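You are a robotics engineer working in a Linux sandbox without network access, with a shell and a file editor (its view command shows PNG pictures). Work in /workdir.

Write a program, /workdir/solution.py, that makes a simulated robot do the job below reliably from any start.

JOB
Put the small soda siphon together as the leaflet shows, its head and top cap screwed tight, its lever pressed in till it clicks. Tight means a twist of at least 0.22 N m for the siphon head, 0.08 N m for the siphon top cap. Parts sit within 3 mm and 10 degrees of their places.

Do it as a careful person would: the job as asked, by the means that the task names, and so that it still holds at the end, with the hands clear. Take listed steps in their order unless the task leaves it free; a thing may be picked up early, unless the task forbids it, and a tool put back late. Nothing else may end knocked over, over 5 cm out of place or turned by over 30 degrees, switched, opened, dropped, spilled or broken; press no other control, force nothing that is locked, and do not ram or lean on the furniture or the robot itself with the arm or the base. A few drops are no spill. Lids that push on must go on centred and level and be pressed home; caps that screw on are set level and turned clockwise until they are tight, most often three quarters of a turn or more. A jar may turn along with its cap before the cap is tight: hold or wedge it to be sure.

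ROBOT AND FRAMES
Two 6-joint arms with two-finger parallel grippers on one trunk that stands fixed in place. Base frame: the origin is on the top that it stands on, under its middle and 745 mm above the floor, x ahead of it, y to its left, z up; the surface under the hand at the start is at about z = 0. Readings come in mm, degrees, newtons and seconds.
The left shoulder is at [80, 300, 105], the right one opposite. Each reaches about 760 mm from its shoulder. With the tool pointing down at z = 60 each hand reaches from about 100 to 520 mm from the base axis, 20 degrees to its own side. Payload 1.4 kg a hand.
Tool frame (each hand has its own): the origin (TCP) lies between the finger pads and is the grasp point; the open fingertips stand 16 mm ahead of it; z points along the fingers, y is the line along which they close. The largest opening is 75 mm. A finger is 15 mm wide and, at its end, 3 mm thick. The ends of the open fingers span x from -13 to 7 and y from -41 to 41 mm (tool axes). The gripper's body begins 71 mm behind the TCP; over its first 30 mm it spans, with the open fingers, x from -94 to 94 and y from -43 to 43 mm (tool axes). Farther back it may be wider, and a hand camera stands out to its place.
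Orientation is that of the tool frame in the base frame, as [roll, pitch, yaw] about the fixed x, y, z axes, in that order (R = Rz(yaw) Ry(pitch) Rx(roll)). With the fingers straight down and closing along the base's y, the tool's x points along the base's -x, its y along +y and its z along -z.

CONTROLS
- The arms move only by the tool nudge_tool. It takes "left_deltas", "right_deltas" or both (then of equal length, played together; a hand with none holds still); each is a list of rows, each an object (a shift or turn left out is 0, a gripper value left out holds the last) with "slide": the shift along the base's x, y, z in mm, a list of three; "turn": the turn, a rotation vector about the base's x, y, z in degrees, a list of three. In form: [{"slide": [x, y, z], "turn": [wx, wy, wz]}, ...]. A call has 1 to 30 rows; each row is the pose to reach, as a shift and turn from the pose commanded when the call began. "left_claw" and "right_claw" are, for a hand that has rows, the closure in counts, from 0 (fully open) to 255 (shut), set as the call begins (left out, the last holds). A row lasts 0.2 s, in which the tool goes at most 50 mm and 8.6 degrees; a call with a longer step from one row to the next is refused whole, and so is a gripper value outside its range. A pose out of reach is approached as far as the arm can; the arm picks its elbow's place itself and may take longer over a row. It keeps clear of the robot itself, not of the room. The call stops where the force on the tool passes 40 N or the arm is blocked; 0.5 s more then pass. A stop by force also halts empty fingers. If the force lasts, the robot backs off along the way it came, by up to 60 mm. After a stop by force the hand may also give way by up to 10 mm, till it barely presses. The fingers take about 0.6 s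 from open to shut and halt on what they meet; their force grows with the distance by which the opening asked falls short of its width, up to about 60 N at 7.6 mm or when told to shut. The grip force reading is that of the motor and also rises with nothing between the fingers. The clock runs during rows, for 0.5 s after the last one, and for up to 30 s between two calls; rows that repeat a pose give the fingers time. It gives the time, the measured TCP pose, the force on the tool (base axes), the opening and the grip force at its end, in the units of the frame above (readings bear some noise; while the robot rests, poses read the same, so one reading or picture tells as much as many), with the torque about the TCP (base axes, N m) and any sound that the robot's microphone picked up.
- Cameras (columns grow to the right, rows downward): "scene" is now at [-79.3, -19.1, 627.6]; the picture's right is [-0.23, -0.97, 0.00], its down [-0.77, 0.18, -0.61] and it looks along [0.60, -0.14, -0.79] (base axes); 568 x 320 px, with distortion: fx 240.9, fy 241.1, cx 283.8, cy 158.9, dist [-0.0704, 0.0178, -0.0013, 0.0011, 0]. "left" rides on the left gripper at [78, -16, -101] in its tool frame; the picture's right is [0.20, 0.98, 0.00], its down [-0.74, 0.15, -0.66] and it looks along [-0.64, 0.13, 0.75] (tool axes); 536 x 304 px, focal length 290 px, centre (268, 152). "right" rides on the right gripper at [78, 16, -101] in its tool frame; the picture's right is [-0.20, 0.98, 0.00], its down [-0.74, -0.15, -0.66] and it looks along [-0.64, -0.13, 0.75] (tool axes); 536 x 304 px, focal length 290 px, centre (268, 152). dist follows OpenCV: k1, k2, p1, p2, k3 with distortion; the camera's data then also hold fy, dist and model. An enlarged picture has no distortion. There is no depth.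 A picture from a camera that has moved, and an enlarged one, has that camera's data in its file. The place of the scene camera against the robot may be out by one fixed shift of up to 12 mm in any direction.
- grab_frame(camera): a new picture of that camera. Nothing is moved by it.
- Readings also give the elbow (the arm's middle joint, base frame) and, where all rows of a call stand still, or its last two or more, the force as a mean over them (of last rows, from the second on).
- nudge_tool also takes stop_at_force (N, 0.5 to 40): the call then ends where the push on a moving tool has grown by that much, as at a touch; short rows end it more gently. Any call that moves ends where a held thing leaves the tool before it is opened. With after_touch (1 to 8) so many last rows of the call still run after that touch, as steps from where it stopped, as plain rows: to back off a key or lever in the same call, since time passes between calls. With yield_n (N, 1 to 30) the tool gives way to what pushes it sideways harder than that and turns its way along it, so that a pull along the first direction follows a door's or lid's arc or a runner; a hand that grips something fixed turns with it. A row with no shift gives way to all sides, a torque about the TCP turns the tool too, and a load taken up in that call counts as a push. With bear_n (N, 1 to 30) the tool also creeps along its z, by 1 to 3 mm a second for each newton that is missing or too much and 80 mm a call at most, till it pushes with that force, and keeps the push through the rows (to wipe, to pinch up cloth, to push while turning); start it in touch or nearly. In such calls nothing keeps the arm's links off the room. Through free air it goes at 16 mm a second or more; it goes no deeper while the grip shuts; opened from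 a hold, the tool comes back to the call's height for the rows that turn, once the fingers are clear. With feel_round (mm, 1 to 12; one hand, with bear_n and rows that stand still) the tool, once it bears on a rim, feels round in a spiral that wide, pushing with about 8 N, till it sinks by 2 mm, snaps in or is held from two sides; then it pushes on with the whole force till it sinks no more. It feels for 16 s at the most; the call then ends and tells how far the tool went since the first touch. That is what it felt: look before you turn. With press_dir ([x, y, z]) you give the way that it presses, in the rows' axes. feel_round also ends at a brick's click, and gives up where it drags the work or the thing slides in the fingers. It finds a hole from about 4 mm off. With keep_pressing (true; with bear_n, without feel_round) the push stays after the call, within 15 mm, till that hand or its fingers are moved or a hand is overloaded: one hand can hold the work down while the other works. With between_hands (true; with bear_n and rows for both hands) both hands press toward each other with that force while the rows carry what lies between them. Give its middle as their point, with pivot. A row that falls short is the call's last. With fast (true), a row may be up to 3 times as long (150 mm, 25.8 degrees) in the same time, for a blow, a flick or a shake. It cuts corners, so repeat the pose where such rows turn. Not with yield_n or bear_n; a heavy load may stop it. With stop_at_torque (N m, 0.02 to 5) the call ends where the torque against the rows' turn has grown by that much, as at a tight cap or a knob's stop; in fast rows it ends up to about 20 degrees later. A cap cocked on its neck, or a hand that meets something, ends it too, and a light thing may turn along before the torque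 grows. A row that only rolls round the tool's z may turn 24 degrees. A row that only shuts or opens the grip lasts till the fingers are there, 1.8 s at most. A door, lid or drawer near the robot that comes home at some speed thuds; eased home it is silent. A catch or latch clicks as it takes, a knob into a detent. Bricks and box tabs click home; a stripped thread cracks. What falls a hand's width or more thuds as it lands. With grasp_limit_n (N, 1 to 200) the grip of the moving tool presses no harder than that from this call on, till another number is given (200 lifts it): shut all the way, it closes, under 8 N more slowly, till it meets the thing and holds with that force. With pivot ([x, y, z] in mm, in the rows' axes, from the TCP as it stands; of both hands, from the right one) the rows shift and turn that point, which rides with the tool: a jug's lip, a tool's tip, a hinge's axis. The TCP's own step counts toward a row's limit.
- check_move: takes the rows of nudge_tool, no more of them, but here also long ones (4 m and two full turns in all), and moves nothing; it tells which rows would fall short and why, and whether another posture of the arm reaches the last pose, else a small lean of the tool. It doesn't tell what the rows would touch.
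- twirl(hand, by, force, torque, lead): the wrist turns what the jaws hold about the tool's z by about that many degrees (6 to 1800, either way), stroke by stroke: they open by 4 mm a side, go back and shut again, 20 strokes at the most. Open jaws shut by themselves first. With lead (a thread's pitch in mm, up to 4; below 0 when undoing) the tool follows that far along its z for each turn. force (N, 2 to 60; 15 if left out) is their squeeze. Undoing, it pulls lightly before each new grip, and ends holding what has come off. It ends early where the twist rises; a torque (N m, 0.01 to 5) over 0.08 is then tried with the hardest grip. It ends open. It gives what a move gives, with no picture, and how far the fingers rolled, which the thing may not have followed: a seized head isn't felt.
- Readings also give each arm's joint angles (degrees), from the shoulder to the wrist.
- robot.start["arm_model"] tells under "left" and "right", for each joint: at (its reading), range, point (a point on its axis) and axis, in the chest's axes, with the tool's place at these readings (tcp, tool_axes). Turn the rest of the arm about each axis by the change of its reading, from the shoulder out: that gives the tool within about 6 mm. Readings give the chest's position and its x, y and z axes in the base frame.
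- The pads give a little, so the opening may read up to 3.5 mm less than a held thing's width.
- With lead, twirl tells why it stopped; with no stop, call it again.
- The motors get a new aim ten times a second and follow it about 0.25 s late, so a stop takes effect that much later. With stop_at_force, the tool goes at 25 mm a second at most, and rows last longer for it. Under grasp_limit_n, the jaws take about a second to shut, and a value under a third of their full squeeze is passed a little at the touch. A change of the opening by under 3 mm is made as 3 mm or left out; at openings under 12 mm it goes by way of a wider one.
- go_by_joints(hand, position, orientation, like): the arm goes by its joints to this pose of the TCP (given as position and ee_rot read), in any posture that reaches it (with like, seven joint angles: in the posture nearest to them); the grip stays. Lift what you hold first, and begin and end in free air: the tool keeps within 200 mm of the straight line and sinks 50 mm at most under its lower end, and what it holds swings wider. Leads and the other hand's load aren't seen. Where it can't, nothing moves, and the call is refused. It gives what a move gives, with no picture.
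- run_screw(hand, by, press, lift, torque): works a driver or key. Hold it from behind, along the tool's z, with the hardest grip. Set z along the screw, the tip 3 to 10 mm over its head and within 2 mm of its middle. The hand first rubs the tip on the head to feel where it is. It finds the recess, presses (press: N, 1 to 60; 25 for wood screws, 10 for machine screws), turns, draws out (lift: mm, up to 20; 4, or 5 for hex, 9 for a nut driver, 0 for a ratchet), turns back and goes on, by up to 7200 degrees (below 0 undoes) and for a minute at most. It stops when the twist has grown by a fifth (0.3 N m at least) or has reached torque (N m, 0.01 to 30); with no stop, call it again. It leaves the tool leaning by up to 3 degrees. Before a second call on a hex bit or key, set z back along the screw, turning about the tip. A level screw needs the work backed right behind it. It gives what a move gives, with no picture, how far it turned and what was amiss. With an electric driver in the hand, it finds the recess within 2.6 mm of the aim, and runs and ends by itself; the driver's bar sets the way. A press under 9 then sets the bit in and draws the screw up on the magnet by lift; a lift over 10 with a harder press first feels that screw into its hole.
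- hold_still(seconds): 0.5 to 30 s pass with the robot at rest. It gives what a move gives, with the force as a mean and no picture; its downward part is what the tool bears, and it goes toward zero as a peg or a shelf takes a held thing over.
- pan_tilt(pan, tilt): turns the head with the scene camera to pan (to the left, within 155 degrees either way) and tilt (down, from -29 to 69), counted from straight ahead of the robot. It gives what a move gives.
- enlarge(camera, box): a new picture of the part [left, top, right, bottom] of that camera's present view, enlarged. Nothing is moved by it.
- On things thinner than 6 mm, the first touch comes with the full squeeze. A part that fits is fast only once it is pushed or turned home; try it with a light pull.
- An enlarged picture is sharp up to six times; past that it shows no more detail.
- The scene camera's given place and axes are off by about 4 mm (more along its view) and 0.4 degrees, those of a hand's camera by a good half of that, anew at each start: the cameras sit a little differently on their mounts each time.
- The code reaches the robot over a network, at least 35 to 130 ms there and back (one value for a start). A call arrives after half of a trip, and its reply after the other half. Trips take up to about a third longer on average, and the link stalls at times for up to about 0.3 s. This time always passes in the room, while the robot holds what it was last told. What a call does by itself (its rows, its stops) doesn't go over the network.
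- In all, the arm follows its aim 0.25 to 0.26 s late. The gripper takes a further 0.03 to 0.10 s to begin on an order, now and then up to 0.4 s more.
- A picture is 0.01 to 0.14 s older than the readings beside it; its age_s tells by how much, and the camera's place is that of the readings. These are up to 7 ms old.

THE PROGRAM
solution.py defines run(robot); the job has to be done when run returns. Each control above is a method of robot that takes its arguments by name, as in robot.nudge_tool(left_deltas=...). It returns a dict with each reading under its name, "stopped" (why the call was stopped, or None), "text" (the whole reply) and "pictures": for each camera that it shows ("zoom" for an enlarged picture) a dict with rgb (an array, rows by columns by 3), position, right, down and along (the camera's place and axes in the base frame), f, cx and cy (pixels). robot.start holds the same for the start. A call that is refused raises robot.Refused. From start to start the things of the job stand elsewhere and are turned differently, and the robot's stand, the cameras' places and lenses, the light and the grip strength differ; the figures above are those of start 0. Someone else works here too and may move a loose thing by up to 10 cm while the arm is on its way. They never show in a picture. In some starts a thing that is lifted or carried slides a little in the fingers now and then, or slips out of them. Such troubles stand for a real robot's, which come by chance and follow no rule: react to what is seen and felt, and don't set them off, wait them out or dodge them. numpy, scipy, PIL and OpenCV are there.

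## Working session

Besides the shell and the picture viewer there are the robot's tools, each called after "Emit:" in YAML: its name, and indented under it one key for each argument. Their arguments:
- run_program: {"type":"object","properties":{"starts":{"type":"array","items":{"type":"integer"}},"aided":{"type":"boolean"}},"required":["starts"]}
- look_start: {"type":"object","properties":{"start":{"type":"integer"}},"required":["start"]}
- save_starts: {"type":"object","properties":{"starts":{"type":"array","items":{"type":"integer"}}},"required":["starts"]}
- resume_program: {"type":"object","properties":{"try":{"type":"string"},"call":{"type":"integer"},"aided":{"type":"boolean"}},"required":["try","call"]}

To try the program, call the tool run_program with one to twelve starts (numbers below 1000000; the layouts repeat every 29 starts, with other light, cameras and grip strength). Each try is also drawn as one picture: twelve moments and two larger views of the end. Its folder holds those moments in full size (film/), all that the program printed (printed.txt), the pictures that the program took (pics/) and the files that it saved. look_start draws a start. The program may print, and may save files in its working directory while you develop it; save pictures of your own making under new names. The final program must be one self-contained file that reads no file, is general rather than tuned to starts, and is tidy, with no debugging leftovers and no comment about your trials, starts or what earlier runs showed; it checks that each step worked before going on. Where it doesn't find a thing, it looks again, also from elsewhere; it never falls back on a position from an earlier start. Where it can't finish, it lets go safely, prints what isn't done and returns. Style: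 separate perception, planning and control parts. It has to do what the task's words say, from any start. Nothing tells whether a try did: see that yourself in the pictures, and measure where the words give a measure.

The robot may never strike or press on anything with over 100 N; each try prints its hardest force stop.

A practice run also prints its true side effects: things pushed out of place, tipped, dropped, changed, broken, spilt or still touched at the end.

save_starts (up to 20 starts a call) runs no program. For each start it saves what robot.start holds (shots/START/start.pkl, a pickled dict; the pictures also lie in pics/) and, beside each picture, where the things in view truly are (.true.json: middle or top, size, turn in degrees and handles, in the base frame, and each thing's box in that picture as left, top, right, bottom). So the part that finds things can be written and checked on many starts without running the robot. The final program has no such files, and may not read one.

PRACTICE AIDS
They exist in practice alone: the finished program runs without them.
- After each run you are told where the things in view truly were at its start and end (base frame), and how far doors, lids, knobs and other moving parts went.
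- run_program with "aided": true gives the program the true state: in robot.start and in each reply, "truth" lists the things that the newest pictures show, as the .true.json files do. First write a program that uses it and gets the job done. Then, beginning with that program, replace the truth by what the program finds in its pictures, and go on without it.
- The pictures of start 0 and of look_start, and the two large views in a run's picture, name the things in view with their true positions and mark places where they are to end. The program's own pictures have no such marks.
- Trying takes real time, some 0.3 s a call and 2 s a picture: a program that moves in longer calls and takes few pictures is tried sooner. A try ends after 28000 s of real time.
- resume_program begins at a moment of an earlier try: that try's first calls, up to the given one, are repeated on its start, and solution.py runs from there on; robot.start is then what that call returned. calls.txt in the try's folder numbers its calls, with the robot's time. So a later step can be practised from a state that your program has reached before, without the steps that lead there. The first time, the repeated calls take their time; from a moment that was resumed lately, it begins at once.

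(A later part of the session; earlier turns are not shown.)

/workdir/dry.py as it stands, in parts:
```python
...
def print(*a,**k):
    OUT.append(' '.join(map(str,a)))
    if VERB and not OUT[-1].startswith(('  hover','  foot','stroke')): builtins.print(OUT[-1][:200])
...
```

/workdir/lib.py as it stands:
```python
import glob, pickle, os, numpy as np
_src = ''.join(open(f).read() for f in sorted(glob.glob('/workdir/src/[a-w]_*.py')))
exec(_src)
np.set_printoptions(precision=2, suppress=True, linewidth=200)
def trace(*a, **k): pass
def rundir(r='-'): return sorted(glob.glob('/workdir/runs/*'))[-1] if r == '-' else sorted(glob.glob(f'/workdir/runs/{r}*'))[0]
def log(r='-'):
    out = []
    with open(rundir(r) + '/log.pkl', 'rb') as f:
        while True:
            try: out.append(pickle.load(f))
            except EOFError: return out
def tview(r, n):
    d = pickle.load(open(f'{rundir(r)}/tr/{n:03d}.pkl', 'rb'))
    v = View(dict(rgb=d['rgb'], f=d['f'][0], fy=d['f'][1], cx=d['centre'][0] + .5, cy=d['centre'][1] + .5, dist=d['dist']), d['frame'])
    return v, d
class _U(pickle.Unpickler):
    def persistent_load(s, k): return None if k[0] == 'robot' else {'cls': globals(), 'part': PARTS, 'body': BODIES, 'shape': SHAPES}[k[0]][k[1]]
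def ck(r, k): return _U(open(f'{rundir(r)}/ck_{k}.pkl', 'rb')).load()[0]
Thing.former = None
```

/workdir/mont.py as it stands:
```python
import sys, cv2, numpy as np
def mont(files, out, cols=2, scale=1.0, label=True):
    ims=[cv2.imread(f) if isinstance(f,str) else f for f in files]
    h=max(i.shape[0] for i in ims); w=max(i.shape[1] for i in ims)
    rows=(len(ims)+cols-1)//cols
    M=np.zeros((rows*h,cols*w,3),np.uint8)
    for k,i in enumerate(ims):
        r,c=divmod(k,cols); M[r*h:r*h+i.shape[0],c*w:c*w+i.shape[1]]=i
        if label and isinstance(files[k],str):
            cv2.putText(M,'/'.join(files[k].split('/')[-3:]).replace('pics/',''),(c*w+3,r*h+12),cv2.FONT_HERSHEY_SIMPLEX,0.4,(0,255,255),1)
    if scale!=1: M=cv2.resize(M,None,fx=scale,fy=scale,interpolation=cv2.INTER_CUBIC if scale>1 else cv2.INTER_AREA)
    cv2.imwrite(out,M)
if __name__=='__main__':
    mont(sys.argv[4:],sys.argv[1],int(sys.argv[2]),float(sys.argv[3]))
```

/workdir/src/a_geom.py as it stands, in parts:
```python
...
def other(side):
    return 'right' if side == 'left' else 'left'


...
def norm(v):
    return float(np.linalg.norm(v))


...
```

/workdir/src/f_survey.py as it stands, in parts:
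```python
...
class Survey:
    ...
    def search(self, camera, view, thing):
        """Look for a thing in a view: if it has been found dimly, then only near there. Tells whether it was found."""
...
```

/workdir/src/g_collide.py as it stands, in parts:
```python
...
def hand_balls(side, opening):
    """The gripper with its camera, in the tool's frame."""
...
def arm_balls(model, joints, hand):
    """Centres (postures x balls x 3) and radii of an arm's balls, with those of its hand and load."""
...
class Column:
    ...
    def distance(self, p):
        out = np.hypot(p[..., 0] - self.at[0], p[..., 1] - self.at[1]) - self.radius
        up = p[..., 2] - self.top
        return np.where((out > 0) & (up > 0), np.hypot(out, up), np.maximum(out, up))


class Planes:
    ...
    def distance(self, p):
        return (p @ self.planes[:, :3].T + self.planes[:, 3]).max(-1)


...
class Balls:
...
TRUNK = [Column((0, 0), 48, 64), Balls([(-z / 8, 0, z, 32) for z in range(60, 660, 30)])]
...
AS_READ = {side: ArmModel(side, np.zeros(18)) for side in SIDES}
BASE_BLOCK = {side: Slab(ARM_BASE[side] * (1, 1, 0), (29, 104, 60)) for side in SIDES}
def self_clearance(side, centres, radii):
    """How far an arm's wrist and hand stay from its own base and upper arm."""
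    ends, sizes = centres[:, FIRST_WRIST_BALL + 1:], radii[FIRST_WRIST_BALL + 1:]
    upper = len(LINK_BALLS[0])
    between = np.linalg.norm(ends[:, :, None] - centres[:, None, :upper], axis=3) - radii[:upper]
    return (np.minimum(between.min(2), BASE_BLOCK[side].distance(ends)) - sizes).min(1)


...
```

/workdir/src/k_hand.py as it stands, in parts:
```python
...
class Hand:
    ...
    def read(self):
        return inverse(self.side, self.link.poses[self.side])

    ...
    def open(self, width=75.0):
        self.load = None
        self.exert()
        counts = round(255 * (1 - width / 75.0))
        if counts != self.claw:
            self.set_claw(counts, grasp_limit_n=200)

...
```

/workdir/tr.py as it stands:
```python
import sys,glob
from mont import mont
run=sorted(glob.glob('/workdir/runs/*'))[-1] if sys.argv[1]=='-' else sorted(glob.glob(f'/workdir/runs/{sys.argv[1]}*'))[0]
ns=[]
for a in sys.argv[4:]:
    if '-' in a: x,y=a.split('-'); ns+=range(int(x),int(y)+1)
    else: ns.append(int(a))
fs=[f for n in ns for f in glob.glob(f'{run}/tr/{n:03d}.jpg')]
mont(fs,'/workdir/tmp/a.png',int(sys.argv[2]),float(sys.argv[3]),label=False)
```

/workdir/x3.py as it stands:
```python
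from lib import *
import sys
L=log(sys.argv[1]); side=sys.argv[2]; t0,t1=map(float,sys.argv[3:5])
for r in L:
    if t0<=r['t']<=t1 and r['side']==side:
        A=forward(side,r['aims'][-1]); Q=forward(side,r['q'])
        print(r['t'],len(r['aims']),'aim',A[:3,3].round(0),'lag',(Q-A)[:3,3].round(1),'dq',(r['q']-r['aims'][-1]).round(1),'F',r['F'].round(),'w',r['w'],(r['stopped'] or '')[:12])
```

Emit:
run_program:
  starts: [217,220,221,222,223,224,225,226,227,228,229,230]

```text
start 217: the program ran to its end; ended at 1148 s after 789 calls; force stops 0; side effects: none; picture: runs/094_start217/film.png
truly, at the start (base frame, mm): small siphon bottle middle [417.0, 292.0, 93.0], turned -160.0 degrees; neck seal middle [333.0, 125.0, 6.0], turned -100.0 degrees; dip tube middle [493.0, 188.0, 100.0], turned -133.0 degrees; valve plunger middle [181.0, 175.0, 19.0], turned 179.0 degrees; valve spring middle [86.0, 134.0, 8.0], turned 27.0 degrees; siphon head middle [214.0, 116.0, 13.0], turned -120.0 degrees; siphon lever middle [238.0, -293.0, 7.0], turned -36.0 degrees; siphon top cap middle [267.0, 14.0, 14.0], turned 83.0 degrees; tube stand middle [492.0, 188.0, 25.0], turned -133.0 degrees; bicarbonate box middle [131.0, -513.0, 85.0], turned -145.0 degrees; siphon leaflet middle [717.0, 110.0, 133.0], turned -134.0 degrees
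truly, at the end (base frame, mm): small siphon bottle middle [374.0, -85.0, 93.0], turned 112.0 degrees; siphon head middle [358.0, -97.0, 202.0], turned 35.0 degrees; siphon lever middle [395.0, -70.0, 225.0], turned 36.0 degrees; siphon top cap middle [374.0, -85.0, 238.0], turned 58.0 degrees
Trouble: the left hand is held back
The siphon is put together.

start 220: the program ran to its end; ended at 1240 s after 809 calls; force stops 0; side effects: none; picture: runs/094_start220/film.png
truly, at the start (base frame, mm): small siphon bottle middle [227.0, -68.0, 93.0], turned 108.0 degrees; neck seal middle [145.0, 149.0, 6.0], turned 93.0 degrees; dip tube middle [511.0, 277.0, 100.0], turned -117.0 degrees; valve plunger middle [442.0, 171.0, 19.0], turned -73.0 degrees; valve spring middle [417.0, 216.0, 8.0], turned -77.0 degrees; siphon head middle [427.0, 51.0, 13.0], turned -64.0 degrees; siphon lever middle [304.0, -175.0, 7.0], turned 153.0 degrees; siphon top cap middle [69.0, -141.0, 14.0], turned -30.0 degrees; tube stand middle [509.0, 277.0, 25.0], turned -117.0 degrees; bicarbonate box middle [202.0, -442.0, 85.0], turned -145.0 degrees; siphon leaflet middle [772.0, 198.0, 133.0], turned -142.0 degrees
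truly, at the end (base frame, mm): small siphon bottle middle [225.0, -70.0, 93.0], turned -126.0 degrees; dip tube middle [225.0, -70.0, 113.0], turned -93.0 degrees; siphon head middle [235.0, -86.0, 202.0], turned 122.0 degrees; siphon lever middle [211.0, -47.0, 225.0], turned 123.0 degrees; siphon top cap middle [225.0, -70.0, 238.0], turned -173.0 degrees; bicarbonate box middle [202.0, -442.0, 85.0], turned -145.0 degrees
The siphon is put together.

start 221: the program ran to its end; ended at 1194 s after 829 calls; force stops 0; side effects: none; picture: runs/094_start221/film.png
truly, at the start (base frame, mm): small siphon bottle middle [465.0, 88.0, 93.0], turned 34.0 degrees; neck seal middle [588.0, 380.0, 6.0], turned -28.0 degrees; dip tube middle [398.0, 282.0, 100.0], turned -166.0 degrees; valve plunger middle [284.0, 205.0, 19.0], turned 76.0 degrees; siphon head middle [483.0, 372.0, 13.0], turned -150.0 degrees; siphon lever middle [335.0, -14.0, 7.0], turned 155.0 degrees; siphon top cap middle [211.0, -63.0, 14.0], turned -5.0 degrees; tube stand middle [398.0, 282.0, 25.0], turned -166.0 degrees; bicarbonate box middle [237.0, -407.0, 85.0], turned -145.0 degrees; siphon leaflet middle [792.0, 239.0, 133.0], turned -136.0 degrees
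truly, at the end (base frame, mm): small siphon bottle middle [390.0, 33.0, 93.0], turned -139.0 degrees; valve spring middle [391.0, 33.0, 231.0], turned -23.0 degrees; siphon head middle [400.0, 49.0, 202.0], turned -123.0 degrees; siphon lever middle [375.0, 10.0, 225.0], turned -123.0 degrees; siphon top cap middle [390.0, 33.0, 238.0], turned 28.0 degrees; bicarbonate box middle [237.0, -407.0, 85.0], turned -145.0 degrees
Trouble: the lever is not where it was
The siphon is put together.

start 222: the program ran to its end; ended at 1195 s after 827 calls; force stops 0; side effects: none; picture: runs/094_start222/film.png
truly, at the start (base frame, mm): small siphon bottle middle [412.0, 40.0, 93.0], turned -171.0 degrees; neck seal middle [288.0, 285.0, 6.0], turned -92.0 degrees; dip tube middle [433.0, 312.0, 100.0], turned -159.0 degrees; valve plunger middle [47.0, 129.0, 19.0], turned -36.0 degrees; valve spring middle [135.0, 129.0, 8.0], turned -130.0 degrees; siphon head middle [538.0, 408.0, 13.0], turned -111.0 degrees; siphon lever middle [255.0, 227.0, 7.0], turned -85.0 degrees; siphon top cap middle [325.0, -51.0, 14.0], turned 160.0 degrees; tube stand middle [434.0, 313.0, 25.0], turned -159.0 degrees; bicarbonate box middle [166.0, -407.0, 85.0], turned -145.0 degrees; siphon leaflet middle [719.0, 250.0, 133.0], turned -133.0 degrees
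truly, at the end (base frame, mm): small siphon bottle middle [417.0, 39.0, 93.0], turned -14.0 degrees; dip tube middle [418.0, 39.0, 113.0], turned -29.0 degrees; siphon head middle [431.0, 53.0, 202.0], turned -135.0 degrees; siphon lever middle [399.0, 21.0, 225.0], turned -135.0 degrees; siphon top cap middle [417.0, 39.0, 238.0], turned 168.0 degrees
The siphon is put together.

start 223: the program ran to its end; ended at 1405 s after 938 calls; force stops 0; side effects: none; picture: runs/094_start223/film.png
truly, at the start (base frame, mm): small siphon bottle middle [273.0, 159.0, 93.0], turned -41.0 degrees; neck seal middle [410.0, -53.0, 6.0], turned 22.0 degrees; dip tube middle [402.0, 305.0, 100.0], turned -102.0 degrees; valve plunger middle [270.0, -241.0, 19.0], turned 26.0 degrees; valve spring middle [464.0, 130.0, 8.0], turned 53.0 degrees; siphon head middle [404.0, 56.0, 13.0], turned 100.0 degrees; siphon lever middle [431.0, -164.0, 7.0], turned -79.0 degrees; siphon top cap middle [482.0, -80.0, 14.0], turned 104.0 degrees; tube stand middle [403.0, 306.0, 25.0], turned -102.0 degrees; siphon leaflet middle [572.0, 466.0, 133.0], turned -89.0 degrees; bicarbonate box middle [655.0, -470.0, 85.0], turned -100.0 degrees
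truly, at the end (base frame, mm): small siphon bottle middle [273.0, -17.0, 93.0], turned 148.0 degrees; valve plunger middle [274.0, -17.0, 224.0], turned -66.0 degrees; valve spring middle [273.0, -16.0, 231.0], turned 15.0 degrees; siphon head middle [284.0, -1.0, 202.0], turned -125.0 degrees; siphon lever middle [258.0, -39.0, 225.0], turned -125.0 degrees; siphon top cap middle [273.0, -17.0, 238.0], turned 125.0 degrees
Trouble: the seal is not where it was
  STOPPED 223 stopped in row 7 (left hand): the held thing left the tool; the commanded pose is now the measur
Trouble: the left hand was stopped: stopped in row 7 (left hand): the held thing left the tool; the commanded 
  STOPPED 260 stopped in row 10 (right hand): the held thing left the tool; the commanded pose is now the meas
Trouble: the right hand was stopped: stopped in row 10 (right hand): the held thing left the tool; the command
The siphon is put together.

start 224: the program ran to its end; ended at 1109 s after 520 calls; force stops 0; side effects: none; picture: runs/094_start224/film.png
truly, at the start (base frame, mm): small siphon bottle middle [324.0, 60.0, 93.0], turned -26.0 degrees; neck seal middle [468.0, 97.0, 6.0], turned -73.0 degrees; dip tube middle [360.0, 367.0, 100.0], turned -112.0 degrees; valve plunger middle [333.0, 138.0, 19.0], turned -95.0 degrees; siphon head middle [186.0, 458.0, 13.0], turned -55.0 degrees; siphon lever middle [353.0, -161.0, 7.0], turned 124.0 degrees; siphon top cap middle [358.0, 208.0, 14.0], turned 174.0 degrees; tube stand middle [360.0, 367.0, 25.0], turned -112.0 degrees; siphon leaflet middle [595.0, 441.0, 133.0], turned -99.0 degrees; bicarbonate box middle [655.0, -370.0, 85.0], turned -100.0 degrees
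truly, at the end (base frame, mm): small siphon bottle middle [324.0, 60.0, 93.0], turned -26.0 degrees; neck seal middle [324.0, 60.0, 188.0], turned -63.0 degrees; dip tube middle [360.0, 367.0, 100.0], turned -112.0 degrees; valve plunger middle [333.0, 138.0, 19.0], turned -95.0 degrees; siphon head middle [186.0, 458.0, 13.0], turned -55.0 degrees; siphon lever middle [353.0, -161.0, 7.0], turned 124.0 degrees; siphon top cap middle [358.0, 208.0, 14.0], turned 174.0 degrees
Trouble: the seal cannot be seen over the siphon
Trouble: the seal has left the hand
  STOPPED 131 left hand out of reach, approached as far as the arm can: row 7 (row 7: the arm would meet the r
  STOPPED 135 left hand out of reach, approached as far as the arm can: row 1 (row 1: the arm would meet the r
Trouble: the seal cannot be found
Trouble: the seal cannot be found
Trouble: the seal cannot be found
Trouble: the seal cannot be found
  STOPPED 336 right hand out of reach, approached as far as the arm can: row 12 (row 12: the arm would meet th
  STOPPED 350 right hand out of reach, approached as far as the arm can: row 1 (row 1: the arm would meet the 
  STOPPED 354 right hand out of reach, approached as far as the arm can: row 1 (row 1: the arm would meet the 
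  STOPPED 358 right hand out of reach, approached as far as the arm can: row 1 (row 1: the arm would meet the 
  STOPPED 360 right hand out of reach, approached as far as the arm can: row 1 (row 1: the arm would meet the 
Trouble: the seal cannot be found
  STOPPED 372 right hand out of reach, approached as far as the arm can: row 1 (row 1: the arm would meet the 
Trouble: the right hand was stopped: right hand out of reach, approached as far as the arm can: row 1 (row 1: 
  STOPPED 385 right hand out of reach, approached as far as the arm can: row 8 (row 8: the arm would meet the 
Trouble: the right hand was stopped: right hand out of reach, approached as far as the arm can: row 8 (row 8: 
  STOPPED 393 right hand out of reach, approached as far as the arm can: row 1 (row 1: the arm would meet the 
Trouble: the right hand was stopped: right hand out of reach, approached as far as the arm can: row 1 (row 1: 
Trouble: the seal cannot be found
Trouble: the seal cannot be found
Not done: put the seal in place; put the tube in place; put the head in place; screw the head tight; put the p

start 225: the program ran to its end; ended at 1067 s after 739 calls; force stops 0; side effects: none; picture: runs/094_start225/film.png
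truly, at the start (base frame, mm): small siphon bottle middle [258.0, 44.0, 93.0], turned 41.0 degrees; neck seal middle [586.0, 244.0, 6.0], turned -163.0 degrees; dip tube middle [422.0, 163.0, 100.0], turned -140.0 degrees; valve plunger middle [335.0, 111.0, 19.0], turned -24.0 degrees; valve spring middle [120.0, 129.0, 8.0], turned 164.0 degrees; siphon head middle [328.0, 276.0, 13.0], turned 138.0 degrees; siphon lever middle [114.0, 9.0, 7.0], turned 72.0 degrees; siphon top cap middle [208.0, 164.0, 14.0], turned 69.0 degrees; tube stand middle [422.0, 163.0, 25.0], turned -140.0 degrees; siphon leaflet middle [811.0, 195.0, 133.0], turned -134.0 degrees
truly, at the end (base frame, mm): small siphon bottle middle [259.0, 45.0, 93.0], turned 135.0 degrees; neck seal middle [258.0, 45.0, 184.0], turned -91.0 degrees; siphon head middle [273.0, 31.0, 202.0], turned 136.0 degrees; siphon lever middle [239.0, 63.0, 225.0], turned 137.0 degrees; siphon top cap middle [259.0, 45.0, 238.0], turned 87.0 degrees
The siphon is put together.

start 226: the program ran to its end; ended at 1204 s after 808 calls; force stops 0; side effects: none; picture: runs/094_start226/film.png
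truly, at the start (base frame, mm): small siphon bottle middle [200.0, 196.0, 93.0], turned -138.0 degrees; neck seal middle [261.0, 348.0, 6.0], turned 164.0 degrees; dip tube middle [207.0, 557.0, 100.0], turned -56.0 degrees; valve plunger middle [-14.0, 274.0, 19.0], turned 176.0 degrees; siphon head middle [-39.0, 611.0, 13.0], turned -57.0 degrees; siphon lever middle [243.0, 39.0, 7.0], turned -21.0 degrees; siphon top cap middle [365.0, 68.0, 14.0], turned -12.0 degrees; bicarbonate box middle [505.0, -220.0, 85.0], turned -100.0 degrees; siphon leaflet middle [424.0, 621.0, 133.0], turned -87.0 degrees; tube stand middle [207.0, 557.0, 25.0], turned -56.0 degrees
truly, at the end (base frame, mm): small siphon bottle middle [288.0, -45.0, 93.0], turned -172.0 degrees; valve plunger middle [288.0, -45.0, 224.0], turned -17.0 degrees; valve spring middle [287.0, -45.0, 231.0], turned -70.0 degrees; siphon head middle [272.0, -56.0, 202.0], turned 37.0 degrees; siphon lever middle [309.0, -29.0, 225.0], turned 37.0 degrees; siphon top cap middle [288.0, -45.0, 238.0], turned -23.0 degrees
The siphon is put together.

start 227: the program ran to its end; ended at 1055 s after 757 calls; force stops 0; side effects: none; picture: runs/094_start227/film.png
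truly, at the start (base frame, mm): small siphon bottle middle [344.0, -41.0, 93.0], turned -79.0 degrees; neck seal middle [243.0, 87.0, 6.0], turned 143.0 degrees; dip tube middle [455.0, -111.0, 100.0], turned -173.0 degrees; valve plunger middle [384.0, -121.0, 19.0], turned -107.0 degrees; valve spring middle [359.0, 125.0, 8.0], turned 156.0 degrees; siphon head middle [422.0, 65.0, 13.0], turned 79.0 degrees; siphon lever middle [277.0, 32.0, 7.0], turned -167.0 degrees; siphon top cap middle [148.0, -111.0, 14.0], turned 95.0 degrees; tube stand middle [455.0, -111.0, 25.0], turned -173.0 degrees; siphon leaflet middle [743.0, -301.0, 133.0], turned -180.0 degrees
truly, at the end (base frame, mm): small siphon bottle middle [338.0, -50.0, 93.0], turned 106.0 degrees; siphon head middle [348.0, -34.0, 202.0], turned -121.0 degrees; siphon lever middle [324.0, -73.0, 225.0], turned -121.0 degrees; siphon top cap middle [338.0, -50.0, 238.0], turned 127.0 degrees
The siphon is put together.

start 228: the program ran to its end; ended at 1156 s after 753 calls; force stops 0; side effects: none; picture: runs/094_start228/film.png
truly, at the start (base frame, mm): small siphon bottle middle [409.0, 18.0, 93.0], turned -104.0 degrees; neck seal middle [350.0, -102.0, 6.0], turned -158.0 degrees; dip tube middle [301.0, 168.0, 100.0], turned -77.0 degrees; valve plunger middle [173.0, -74.0, 19.0], turned -165.0 degrees; valve spring middle [413.0, -191.0, 8.0], turned -129.0 degrees; siphon head middle [376.0, 323.0, 13.0], turned 71.0 degrees; siphon lever middle [236.0, -154.0, 7.0], turned 15.0 degrees; siphon top cap middle [553.0, -313.0, 14.0], turned 151.0 degrees; tube stand middle [301.0, 168.0, 25.0], turned -77.0 degrees; siphon leaflet middle [616.0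, 265.0, 133.0], turned -91.0 degrees; bicarbonate box middle [655.0, -570.0, 85.0], turned -100.0 degrees
truly, at the end (base frame, mm): small siphon bottle middle [320.0, -24.0, 93.0], turned -101.0 degrees; siphon head middle [306.0, -37.0, 202.0], turned 44.0 degrees; siphon lever middle [339.0, -5.0, 225.0], turned 44.0 degrees; siphon top cap middle [320.0, -24.0, 238.0], turned -157.0 degrees
The siphon is put together.

start 229: the program ran to its end; ended at 1186 s after 843 calls; force stops 0; side effects: none; picture: runs/094_start229/film.png
truly, at the start (base frame, mm): small siphon bottle middle [240.0, -13.0, 93.0], turned 113.0 degrees; neck seal middle [396.0, -48.0, 6.0], turned 126.0 degrees; dip tube middle [336.0, 180.0, 100.0], turned -152.0 degrees; valve plunger middle [237.0, 97.0, 19.0], turned -83.0 degrees; valve spring middle [124.0, 5.0, 8.0], turned -95.0 degrees; siphon head middle [185.0, 249.0, 13.0], turned -126.0 degrees; siphon lever middle [227.0, -125.0, 7.0], turned 129.0 degrees; siphon top cap middle [142.0, -104.0, 14.0], turned 135.0 degrees; tube stand middle [336.0, 180.0, 25.0], turned -152.0 degrees; bicarbonate box middle [131.0, -513.0, 85.0], turned -145.0 degrees; siphon leaflet middle [700.0, 153.0, 133.0], turned -135.0 degrees
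truly, at the end (base frame, mm): small siphon bottle middle [301.0, 2.0, 93.0], turned -157.0 degrees; siphon head middle [315.0, -11.0, 202.0], turned 137.0 degrees; siphon lever middle [282.0, 20.0, 225.0], turned 136.0 degrees; siphon top cap middle [301.0, 2.0, 238.0], turned 178.0 degrees
The siphon is put together.

start 230: the program ran to its end; ended at 1282 s after 837 calls; force stops 0; side effects: none; picture: runs/094_start230/film.png
truly, at the start (base frame, mm): small siphon bottle middle [18.0, 543.0, 93.0], turned -30.0 degrees; dip tube middle [231.0, 565.0, 100.0], turned -102.0 degrees; valve plunger middle [-12.0, 292.0, 19.0], turned 95.0 degrees; valve spring middle [228.0, 143.0, 8.0], turned -40.0 degrees; siphon head middle [198.0, 436.0, 13.0], turned 134.0 degrees; siphon lever middle [242.0, 206.0, 7.0], turned -37.0 degrees; siphon top cap middle [154.0, 218.0, 14.0], turned -70.0 degrees; bicarbonate box middle [505.0, -220.0, 85.0], turned -100.0 degrees; tube stand middle [231.0, 564.0, 25.0], turned -102.0 degrees; siphon leaflet middle [433.0, 685.0, 133.0], turned -89.0 degrees
truly, at the end (base frame, mm): small siphon bottle middle [299.0, 2.0, 93.0], turned -178.0 degrees; neck seal middle [300.0, 2.0, 184.0], turned 125.0 degrees; dip tube middle [300.0, 2.0, 113.0], turned 150.0 degrees; siphon head middle [292.0, -16.0, 202.0], turned 69.0 degrees; siphon lever middle [309.0, 27.0, 225.0], turned 68.0 degrees; siphon top cap middle [299.0, 2.0, 238.0], turned -155.0 degrees
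The siphon is put together.
```

```bash
cd /workdir; awk '/STEP 2/{f=1} f' runs/094_start224/out.txt | head -75 | cut -c1-230
```

```text
===== STEP 2 put the seal in place: call 35 clock 58.5 real 139 cpu 25
  # 17 sight seal 0.87 n171 [465.03  94.35  -0.99] axis [-0.17  0.86]
approach seal left 37 merit 45 lean 26 [-25.39  29.25  92.01  33.55   7.85  16.62]
  # 18 sight seal 0.86 n241 [465.85  95.71   0.9 ] axis [-0.39  0.6 ]
  # 19 sight seal 0.88 n245 [464.93  95.3   -0.69] axis [-0.01  0.26]
at grasp t76.2 left p [462.47  98.3   21.73] lag [ 0.61  0.42 -2.79] E [-0.3   0.17  1.05 -0.  ] F [ 0.7  0.2 -2. ] M [-0.02 -0.04 -0.01] w 49.9 0.1 None {}
lifted t79.5 left p [460.8   99.03  41.75] lag [-1.01  0.64 -5.39] E [-0.86  0.56  1.97  0.  ] F [-1.3  0.3 -1.5] M [-0.01  0.01 -0.06] w 24.2 1.8 None {}
  # 20 inspect seal 0.80 n197 [464.1   95.59  20.02] axis [ 0.07 -0.24]
   in hand change [-0.22 -0.28  0.21] [-1.08 -0.07  0.48]
  gone []
  # 21 inspect seal 0.79 n202 [320.62  61.09 198.84] axis [ 0.62 -0.73]
   in hand change [ 0.21  0.75 -0.14] [ 0.41 -0.07  0.81]
  # 22 sight bottle 0.70 n126 [318.31  57.88  -1.75] axis [0.69 0.06]
  # 23 sight bottle 0.72 n98 [324.47  56.64  -0.82] axis [0.02 0.92]
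  hover 0 [  1.22  -0.21 192.04]
  # 24 siphon left 0.61 n250 [321.67  59.33   0.04] axis [ 0.56 -0.04]
  # 25 single 0.78 n225 [322.01  60.01 189.06] axis [ 2.29 -2.32]
  # 26 siphon right 0.55 n211 [321.57  58.57   0.34] axis [0.15 0.53]
  # 27 single 0.27 n131 [321.16  61.9  195.82] axis [ 1.7  -0.55]
  # 28 siphon scene 0.73 n137 [324.32  59.05  -2.72] axis [0.13 0.09]
  # 29 single 0.49 n70 [318.52  60.17 187.41] axis [0.39 0.23]
   compare [-4.61  1.26 -2.28] [-0.05 -0.22  0.19] [0.17 0.25]
  # 30 siphon right 0.56 n201 [322.37  56.32  -4.55] axis [0.15 0.76]
   FAR seal 0.23 0.38 [-10.54  -2.35  -6.48]
  # 31 single 0.38 n189 [317.    57.38 184.14] axis [-2.57  2.83]
   compare [-5.08  0.9  -5.05] [-0.41  0.56 -0.09] [0.16 0.29]
   compare [-5.6   1.14 -6.85] [ 0.78 -0.45  0.07] [0.4  0.29]
  # 32 siphon left 0.61 n212 [321.53  59.62   0.21] axis [ 0.58 -0.06]
  # 33 single 0.32 n198 [318.4   62.42 183.86] axis [-1.57  0.41]
  # 34 siphon right 0.60 n183 [321.67  57.2   -4.62] axis [0.32 0.6 ]
  # 35 single 0.48 n164 [322.96  58.4  184.19] axis [-3.36  3.94]
   compare [-1.79  1.79 -8.79] [-0.69 -0.51  0.13] [0.16 0.21]
  # 36 siphon scene 0.71 n138 [324.33  59.11  -2.52] axis [0.07 0.04]
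  # 37 single 0.51 n75 [317.06  59.22 185.94] axis [-0.15 -0.33]
   compare [-3.    0.54 -9.96] [ 0.08 -0.55  0.08] [0.21 0.48]
   compare [-2.48  1.18 -8.77] [-0.45 -0.46  0.12] [0.2  0.33]
  # 38 siphon right 0.53 n194 [324.42  63.6    1.03] axis [-0.59 -0.06]
  # 39 single 0.21 n152 [322.21  60.7  184.07] axis [-0.63 -0.1 ]
Trouble: the seal cannot be seen over the siphon
  # 40 inspect seal 0.15 n280 [310.85  71.88 197.97] axis [ 10.85 -10.05]
  # 41 inspect seal 0.60 n244 [317.06  63.14 187.92] axis [-7.11  4.27]
   in hand change [-1.37 -8.35  0.03] [11.48 -1.18  4.5 ]
  gone []
  gone []
  # 42 inspect seal 0.04 n245 [202.   -58.31  33.74] axis [0.31 0.48]
  # 43 inspect seal 0.24 n159 [199.95 -56.6   61.35] axis [-32.17  -0.22]
Trouble: the seal has left the hand
  gone []
  # examine coloured 0.00 bare 0.54
  # 44 examine seal m0.03 0.35 n9 [482.64  77.02  -0.06] axis [0.02 0.02]
  # examine coloured 1.00 bare 0.59
  # 45 examine seal m0.21 0.43 n15 [486.41  77.64  -0.02] axis [-0.   -0.05]
  # examine coloured 0.67 bare 0.86
  # 46 examine seal m0.32 0.33 n169 [356.65 222.54  14.12] axis [43.91 36.81]
  # examine coloured 0.00 bare 0.99
  # 47 examine seal m0.09 0.29 n244 [367.54 234.96  14.11] axis [-11.1 -56.2]
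  # 48 sight seal 0.24 n129 [336.81 205.24  13.83] axis [54.01 19.13]
  STOPPED 131 left hand out of reach, approached as far as the arm can: row 7 (row 7: the arm would meet the robot's body; short by 5.0 mm and 1.0 degrees)
  STOPPED 135 left hand out of reach, approached as far as the arm can: row 1 (row 1: the arm would meet the robot's body; short by 12.0 mm and 3.0 degrees)
Trouble: the seal cannot be found
  gone []
  # examine coloured 0.00 bare 0.55
  # 49 examine seal m0.03 0.35 n9 [482.62  77.05  -0.07] axis [0.02 0.03]
  # examine coloured 0.00 bare 0.56
  # 50 examine seal m0.03 0.35 n9 [482.62  76.87  -0.06] axis [0.02 0.02]
  # examine coloured 1.00 bare 0.92
  # 51 examine seal m0.22 0.22 n145 [349.73 222.2    0.09] axis [ 0.28 -0.02]
Trouble: the seal cannot be found
  gone []
  # examine coloured 0.00 bare 0.55
  # 52 examine seal m0.03 0.36 n9 [482.64  77.23  -0.06] axis [0.02 0.02]
  # examine coloured 1.00 bare 0.68
  # 53 examine seal m0.34 0.51 n18 [485.96  90.02  -0.03] axis [-0.02 -0.01]
  # examine coloured 0.00 bare 1.00
  # 54 examine seal m0.00 0.01 n225 [482.18  92.81  -0.01] axis [-0.07  0.01]
```

```bash
cd /workdir; python3 tr.py 094_start224 4 0.62 21 24 25 26 27 29 31 33 35 37 39 40 41 42 43 45; python3 x3.py 094_start224 left 85 150
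```

```text
87.5 1 aim [320.  60. 226.] lag [ 0.7 -0.6 -0.4] dq [-0.1  0.6 -0.7  0.5 -0.1  0.1] F [ 2. -2.  1.] w 24.2 
88.7 3 aim [320.  60. 218.] lag [ 0.9 -0.9  0.1] dq [-0.1  0.8 -1.1  0.8 -0.1  0.1] F [ 2. -2.  2.] w 24.2 
102.5 3 aim [320.  60. 225.] lag [ 0.5 -0.4 -2.1] dq [-0.1  0.3  0.1 -0.1 -0.2  0. ] F [-1.  2. -3.] w 23.9 
103.2 1 aim [321.  60. 223.] lag [-0.1 -0.1 -0.1] dq [ 0.  -0.   0.  -0.   0.1  0. ] F [-1.  1. -2.] w 23.9 
112.2 11 aim [207. -63.  60.] lag [1.7 0.7 2.1] dq [ 0.3 -0.5  0.3 -0.3  0.2  0.3] F [ 1. -3.  2.] w 23.9 
115.5 1 aim [207. -63.  60.] lag [1.7 0.8 1.6] dq [ 0.4 -0.6  0.5 -0.5  0.2  0.4] F [-0.  0.  0.] w 49.9 
116.5 2 aim [209. -62.  62.] lag [ 0.9  0.4 -1.4] dq [ 0.1  0.   0.3 -0.3  0.   0.1] F [ 0.  0. -2.] w 49.9 
122.4 20 aim [288. 300. 499.] lag [0.7 0.4 0.8] dq [ 0.7  0.   0.  -0.2  0.9  0.2] F [ 0. -4. -2.] w 49.9 
132.3 1 aim [288. 300. 499.] lag [0.6 0.9 0.9] dq [ 0.9  0.1 -0.1 -0.2  1.   0.1] F [-0. -1. -0.] w 75.0 
136.3 17 aim [210. 472. 249.] lag [ 1.1 -0.3 -0.3] dq [ 0.  -0.   0.  -0.3  0.3  0. ] F [2. 2. 4.] w 75.0 
140.6 15 aim [322. 237.  97.] lag [0.7 0.7 2. ] dq [-0.1 -0.4 -0.1 -0.  -0.3  0.3] F [2. 1. 5.] w 75.0 
147.7 8 aim [238. 202. 162.] lag [-1.3  1.9 -2. ] dq [ 0.3 -0.6  0.9 -0.5  0.   0.4] F [ 0.  2. -1.] w 75.0 
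```

View /workdir/tmp/a.png

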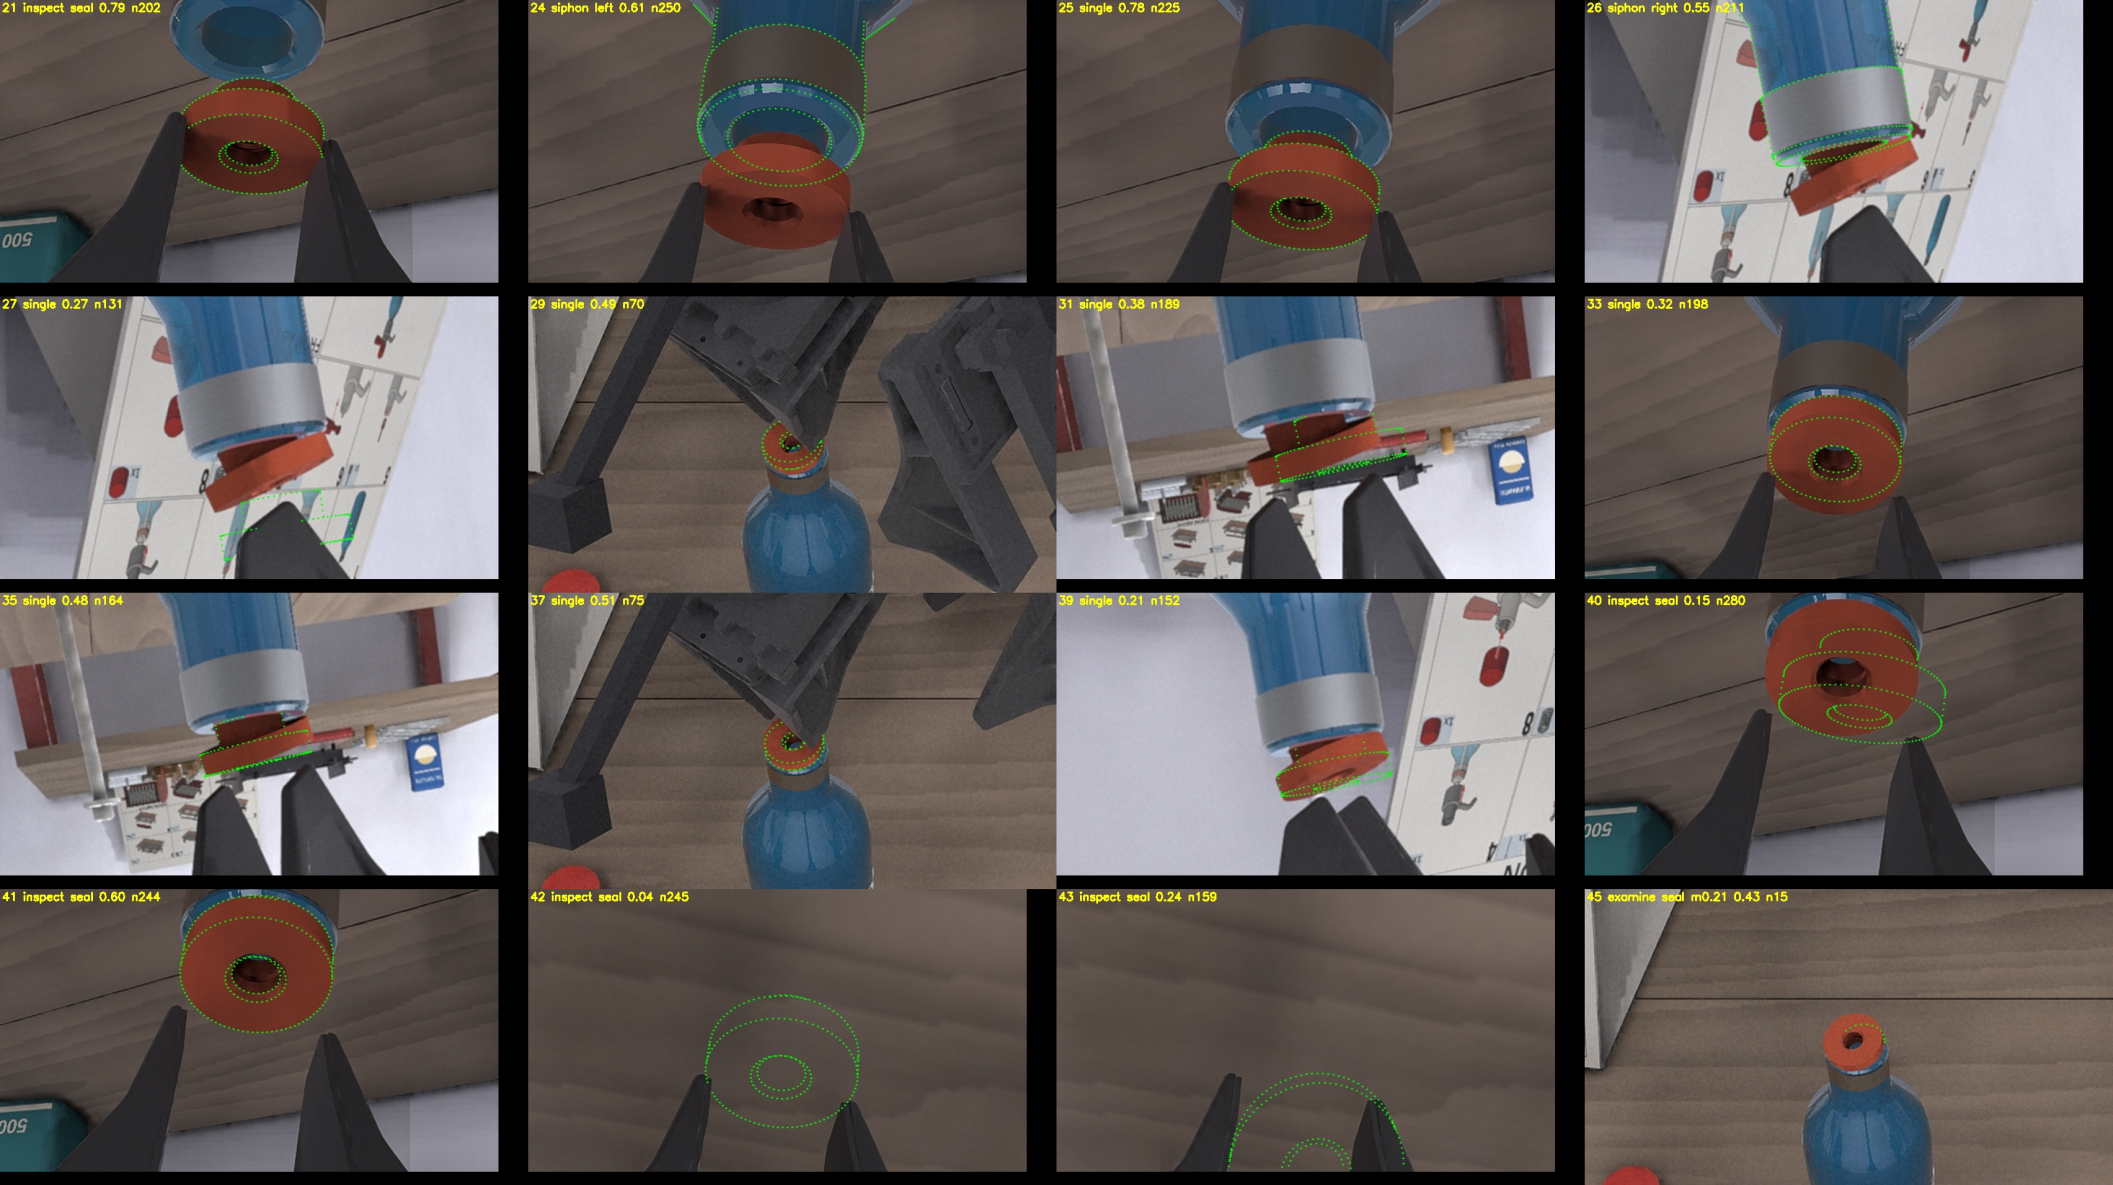

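```bash
cd /workdir; python3 - <<'E'
import glob,re,numpy as np
R=[]
for f in sorted(glob.glob('runs/0[89]*/out.txt')):
    s=open(f).read()
    m=re.search(r'===== STEP 2 .*?(?====== STEP 3|\Z)',s,re.S)
    if not m: continue
    t=m[0]
    l=re.findall(r'lifted .* w (\S+) (\S+)',t)
    ch=[np.array(x.split(),float) for x in re.findall(r'in hand change \[.*?\] \[(.*?)\]',t)]
    b=[np.array(x.split(),float) for x in re.findall(r'bias \[(.*?)\]',t)]
    if l: R.append((f[5:17],float(l[-1][0]),float(l[-1][1]),max(np.linalg.norm(c) for c in ch[1:]) if len(ch)>1 else 0, b[0][2] if b else 0))
A=np.array([r[1:] for r in R]); print(len(R)); print(np.percentile(A,[0,5,25,50,75,95,100],axis=0).round(2))
print(sorted(R,key=lambda r:r[2])[:8]); print(sorted(R,key=lambda r:-r[3])[:6])
E
cat > x7.py <<'E'
from lib import *
import sys
L=log(sys.argv[1])
for i,r in enumerate(L):
    if 'body' in (r['stopped'] or ''):
        side=r['side']; hb=hand_balls(side, r['w'])
        c,rad=arm_balls(AS_READ[side], r['q'], hb)
        D=np.min([s.distance(c)-rad for s in TRUNK],0)
        o=[x for x in L[:i] if x['side']!=side][-1]
        c2,rad2=arm_balls(AS_READ[o['side']], o['q'], hand_balls(o['side'], o['w']))
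        B=Balls(np.c_[c2[0],rad2]).distance(c)-rad
        print(r['t'],side,'q',r['q'].round(),'trunk',D.min().round(),D.argmin(),c[0,D.argmin()].round(),'own',self_clearance(side,c,rad).round(),'other',B.min().round(),'block',(BASE_BLOCK[other(side)].distance(c)-rad).min().round(), r['stopped'][-45:])
E
python3 x7.py 094_start224
```

```text
116
[[ 2.310e+01  4.000e-01  2.000e-02 -2.620e+00]
 [ 2.408e+01  7.000e-01  4.000e-02 -1.750e+00]
 [ 2.420e+01  1.400e+00  2.100e-01 -1.100e-01]
 [ 2.430e+01  1.600e+00  4.900e-01  7.600e-01]
 [ 2.440e+01  2.000e+00  1.400e+00  1.880e+00]
 [ 2.450e+01  2.420e+00  3.810e+00  3.520e+00]
 [ 2.470e+01  3.200e+00  1.239e+01  4.530e+00]]
[('080_start96/', 24.2, 0.4, np.float64(1.0025966287595427), np.float64(0.61)), ('080_start94/', 24.2, 0.5, np.float64(0.02), np.float64(-1.57)), ('093_start210', 24.3, 0.6, np.float64(0.5170106381884225), np.float64(-1.71)), ('094_start226', 24.3, 0.6, np.float64(0.0824621125123532), np.float64(-1.58)), ('080_start87/', 24.0, 0.7, np.float64(0.024494897427831782), np.float64(-0.28)), ('085_start145', 24.3, 0.7, np.float64(0.1982422760159901), np.float64(0.84)), ('093_start212', 24.1, 0.7, np.float64(0.16911534525287764), np.float64(0.34)), ('090_start184', 24.7, 0.8, np.float64(0.7395268757793729), np.float64(0.05))]
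[('094_start224', 24.2, 1.8, np.float64(12.38679942519455), 0), ('089_start171', 24.6, 2.1, np.float64(4.959334632790975), np.float64(4.32)), ('080_start93/', 24.5, 2.2, np.float64(4.441508752665022), np.float64(1.66)), ('085_start143', 24.3, 1.8, np.float64(4.357843503385591), np.float64(2.42)), ('093_start209', 24.4, 2.2, np.float64(4.181076416426755), np.float64(1.55)), ('094_start223', 24.5, 2.6, np.float64(3.8640263974253592), np.float64(2.89))]
191.5 left q [-140.  -11.   81.   44.   -9.  -42.] trunk 50.0 48 [-146.   25.  427.] own [216.] other 314.0 block 438.0 obot's body; short by 5.0 mm and 1.0 degrees)
198.2 left q [-140.  -11.   81.   44.  -10.  -42.] trunk 50.0 48 [-145.   25.  427.] own [216.] other 313.0 block 438.0 bot's body; short by 12.0 mm and 3.0 degrees)
665.4 right q [139.  -1.  64.  47.   6.  37.] trunk 66.0 18 [-175.  -33.  491.] own [213.] other 306.0 block 438.0 bot's body; short by 22.0 mm and 3.0 degrees)
712.9 right q [139.  -2.  64.  47.   6.  37.] trunk 65.0 18 [-174.  -35.  493.] own [212.] other 306.0 block 438.0 bot's body; short by 14.0 mm and 2.0 degrees)
721.3 right q [139.  -2.  64.  47.   5.  37.] trunk 64.0 18 [-174.  -34.  493.] own [212.] other 237.0 block 438.0 bot's body; short by 12.0 mm and 3.0 degrees)
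731.4 right q [139.  -2.  64.  47.   6.  37.] trunk 64.0 18 [-174.  -35.  493.] own [212.] other 372.0 block 438.0 bot's body; short by 12.0 mm and 2.0 degrees)
739.7 right q [139.  -2.  64.  47.   6.  37.] trunk 64.0 18 [-173.  -35.  494.] own [212.] other 372.0 block 438.0 bot's body; short by 14.0 mm and 2.0 degrees)
754.8 right q [139.  -2.  64.  47.   6.  37.] trunk 64.0 18 [-174.  -35.  494.] own [212.] other 282.0 block 438.0 bot's body; short by 14.0 mm and 3.0 degrees)
777.4 right q [136.   4.  56.  18.  -1.   6.] trunk 49.0 14 [-142. -103.  618.] own [235.] other 293.0 block 437.0 obot's body; short by 9.0 mm and 2.0 degrees)
785.5 right q [136.   4.  56.  18.  -1.   6.] trunk 51.0 14 [-142. -104.  618.] own [235.] other 293.0 block 437.0 bot's body; short by 11.0 mm and 1.0 degrees)
```

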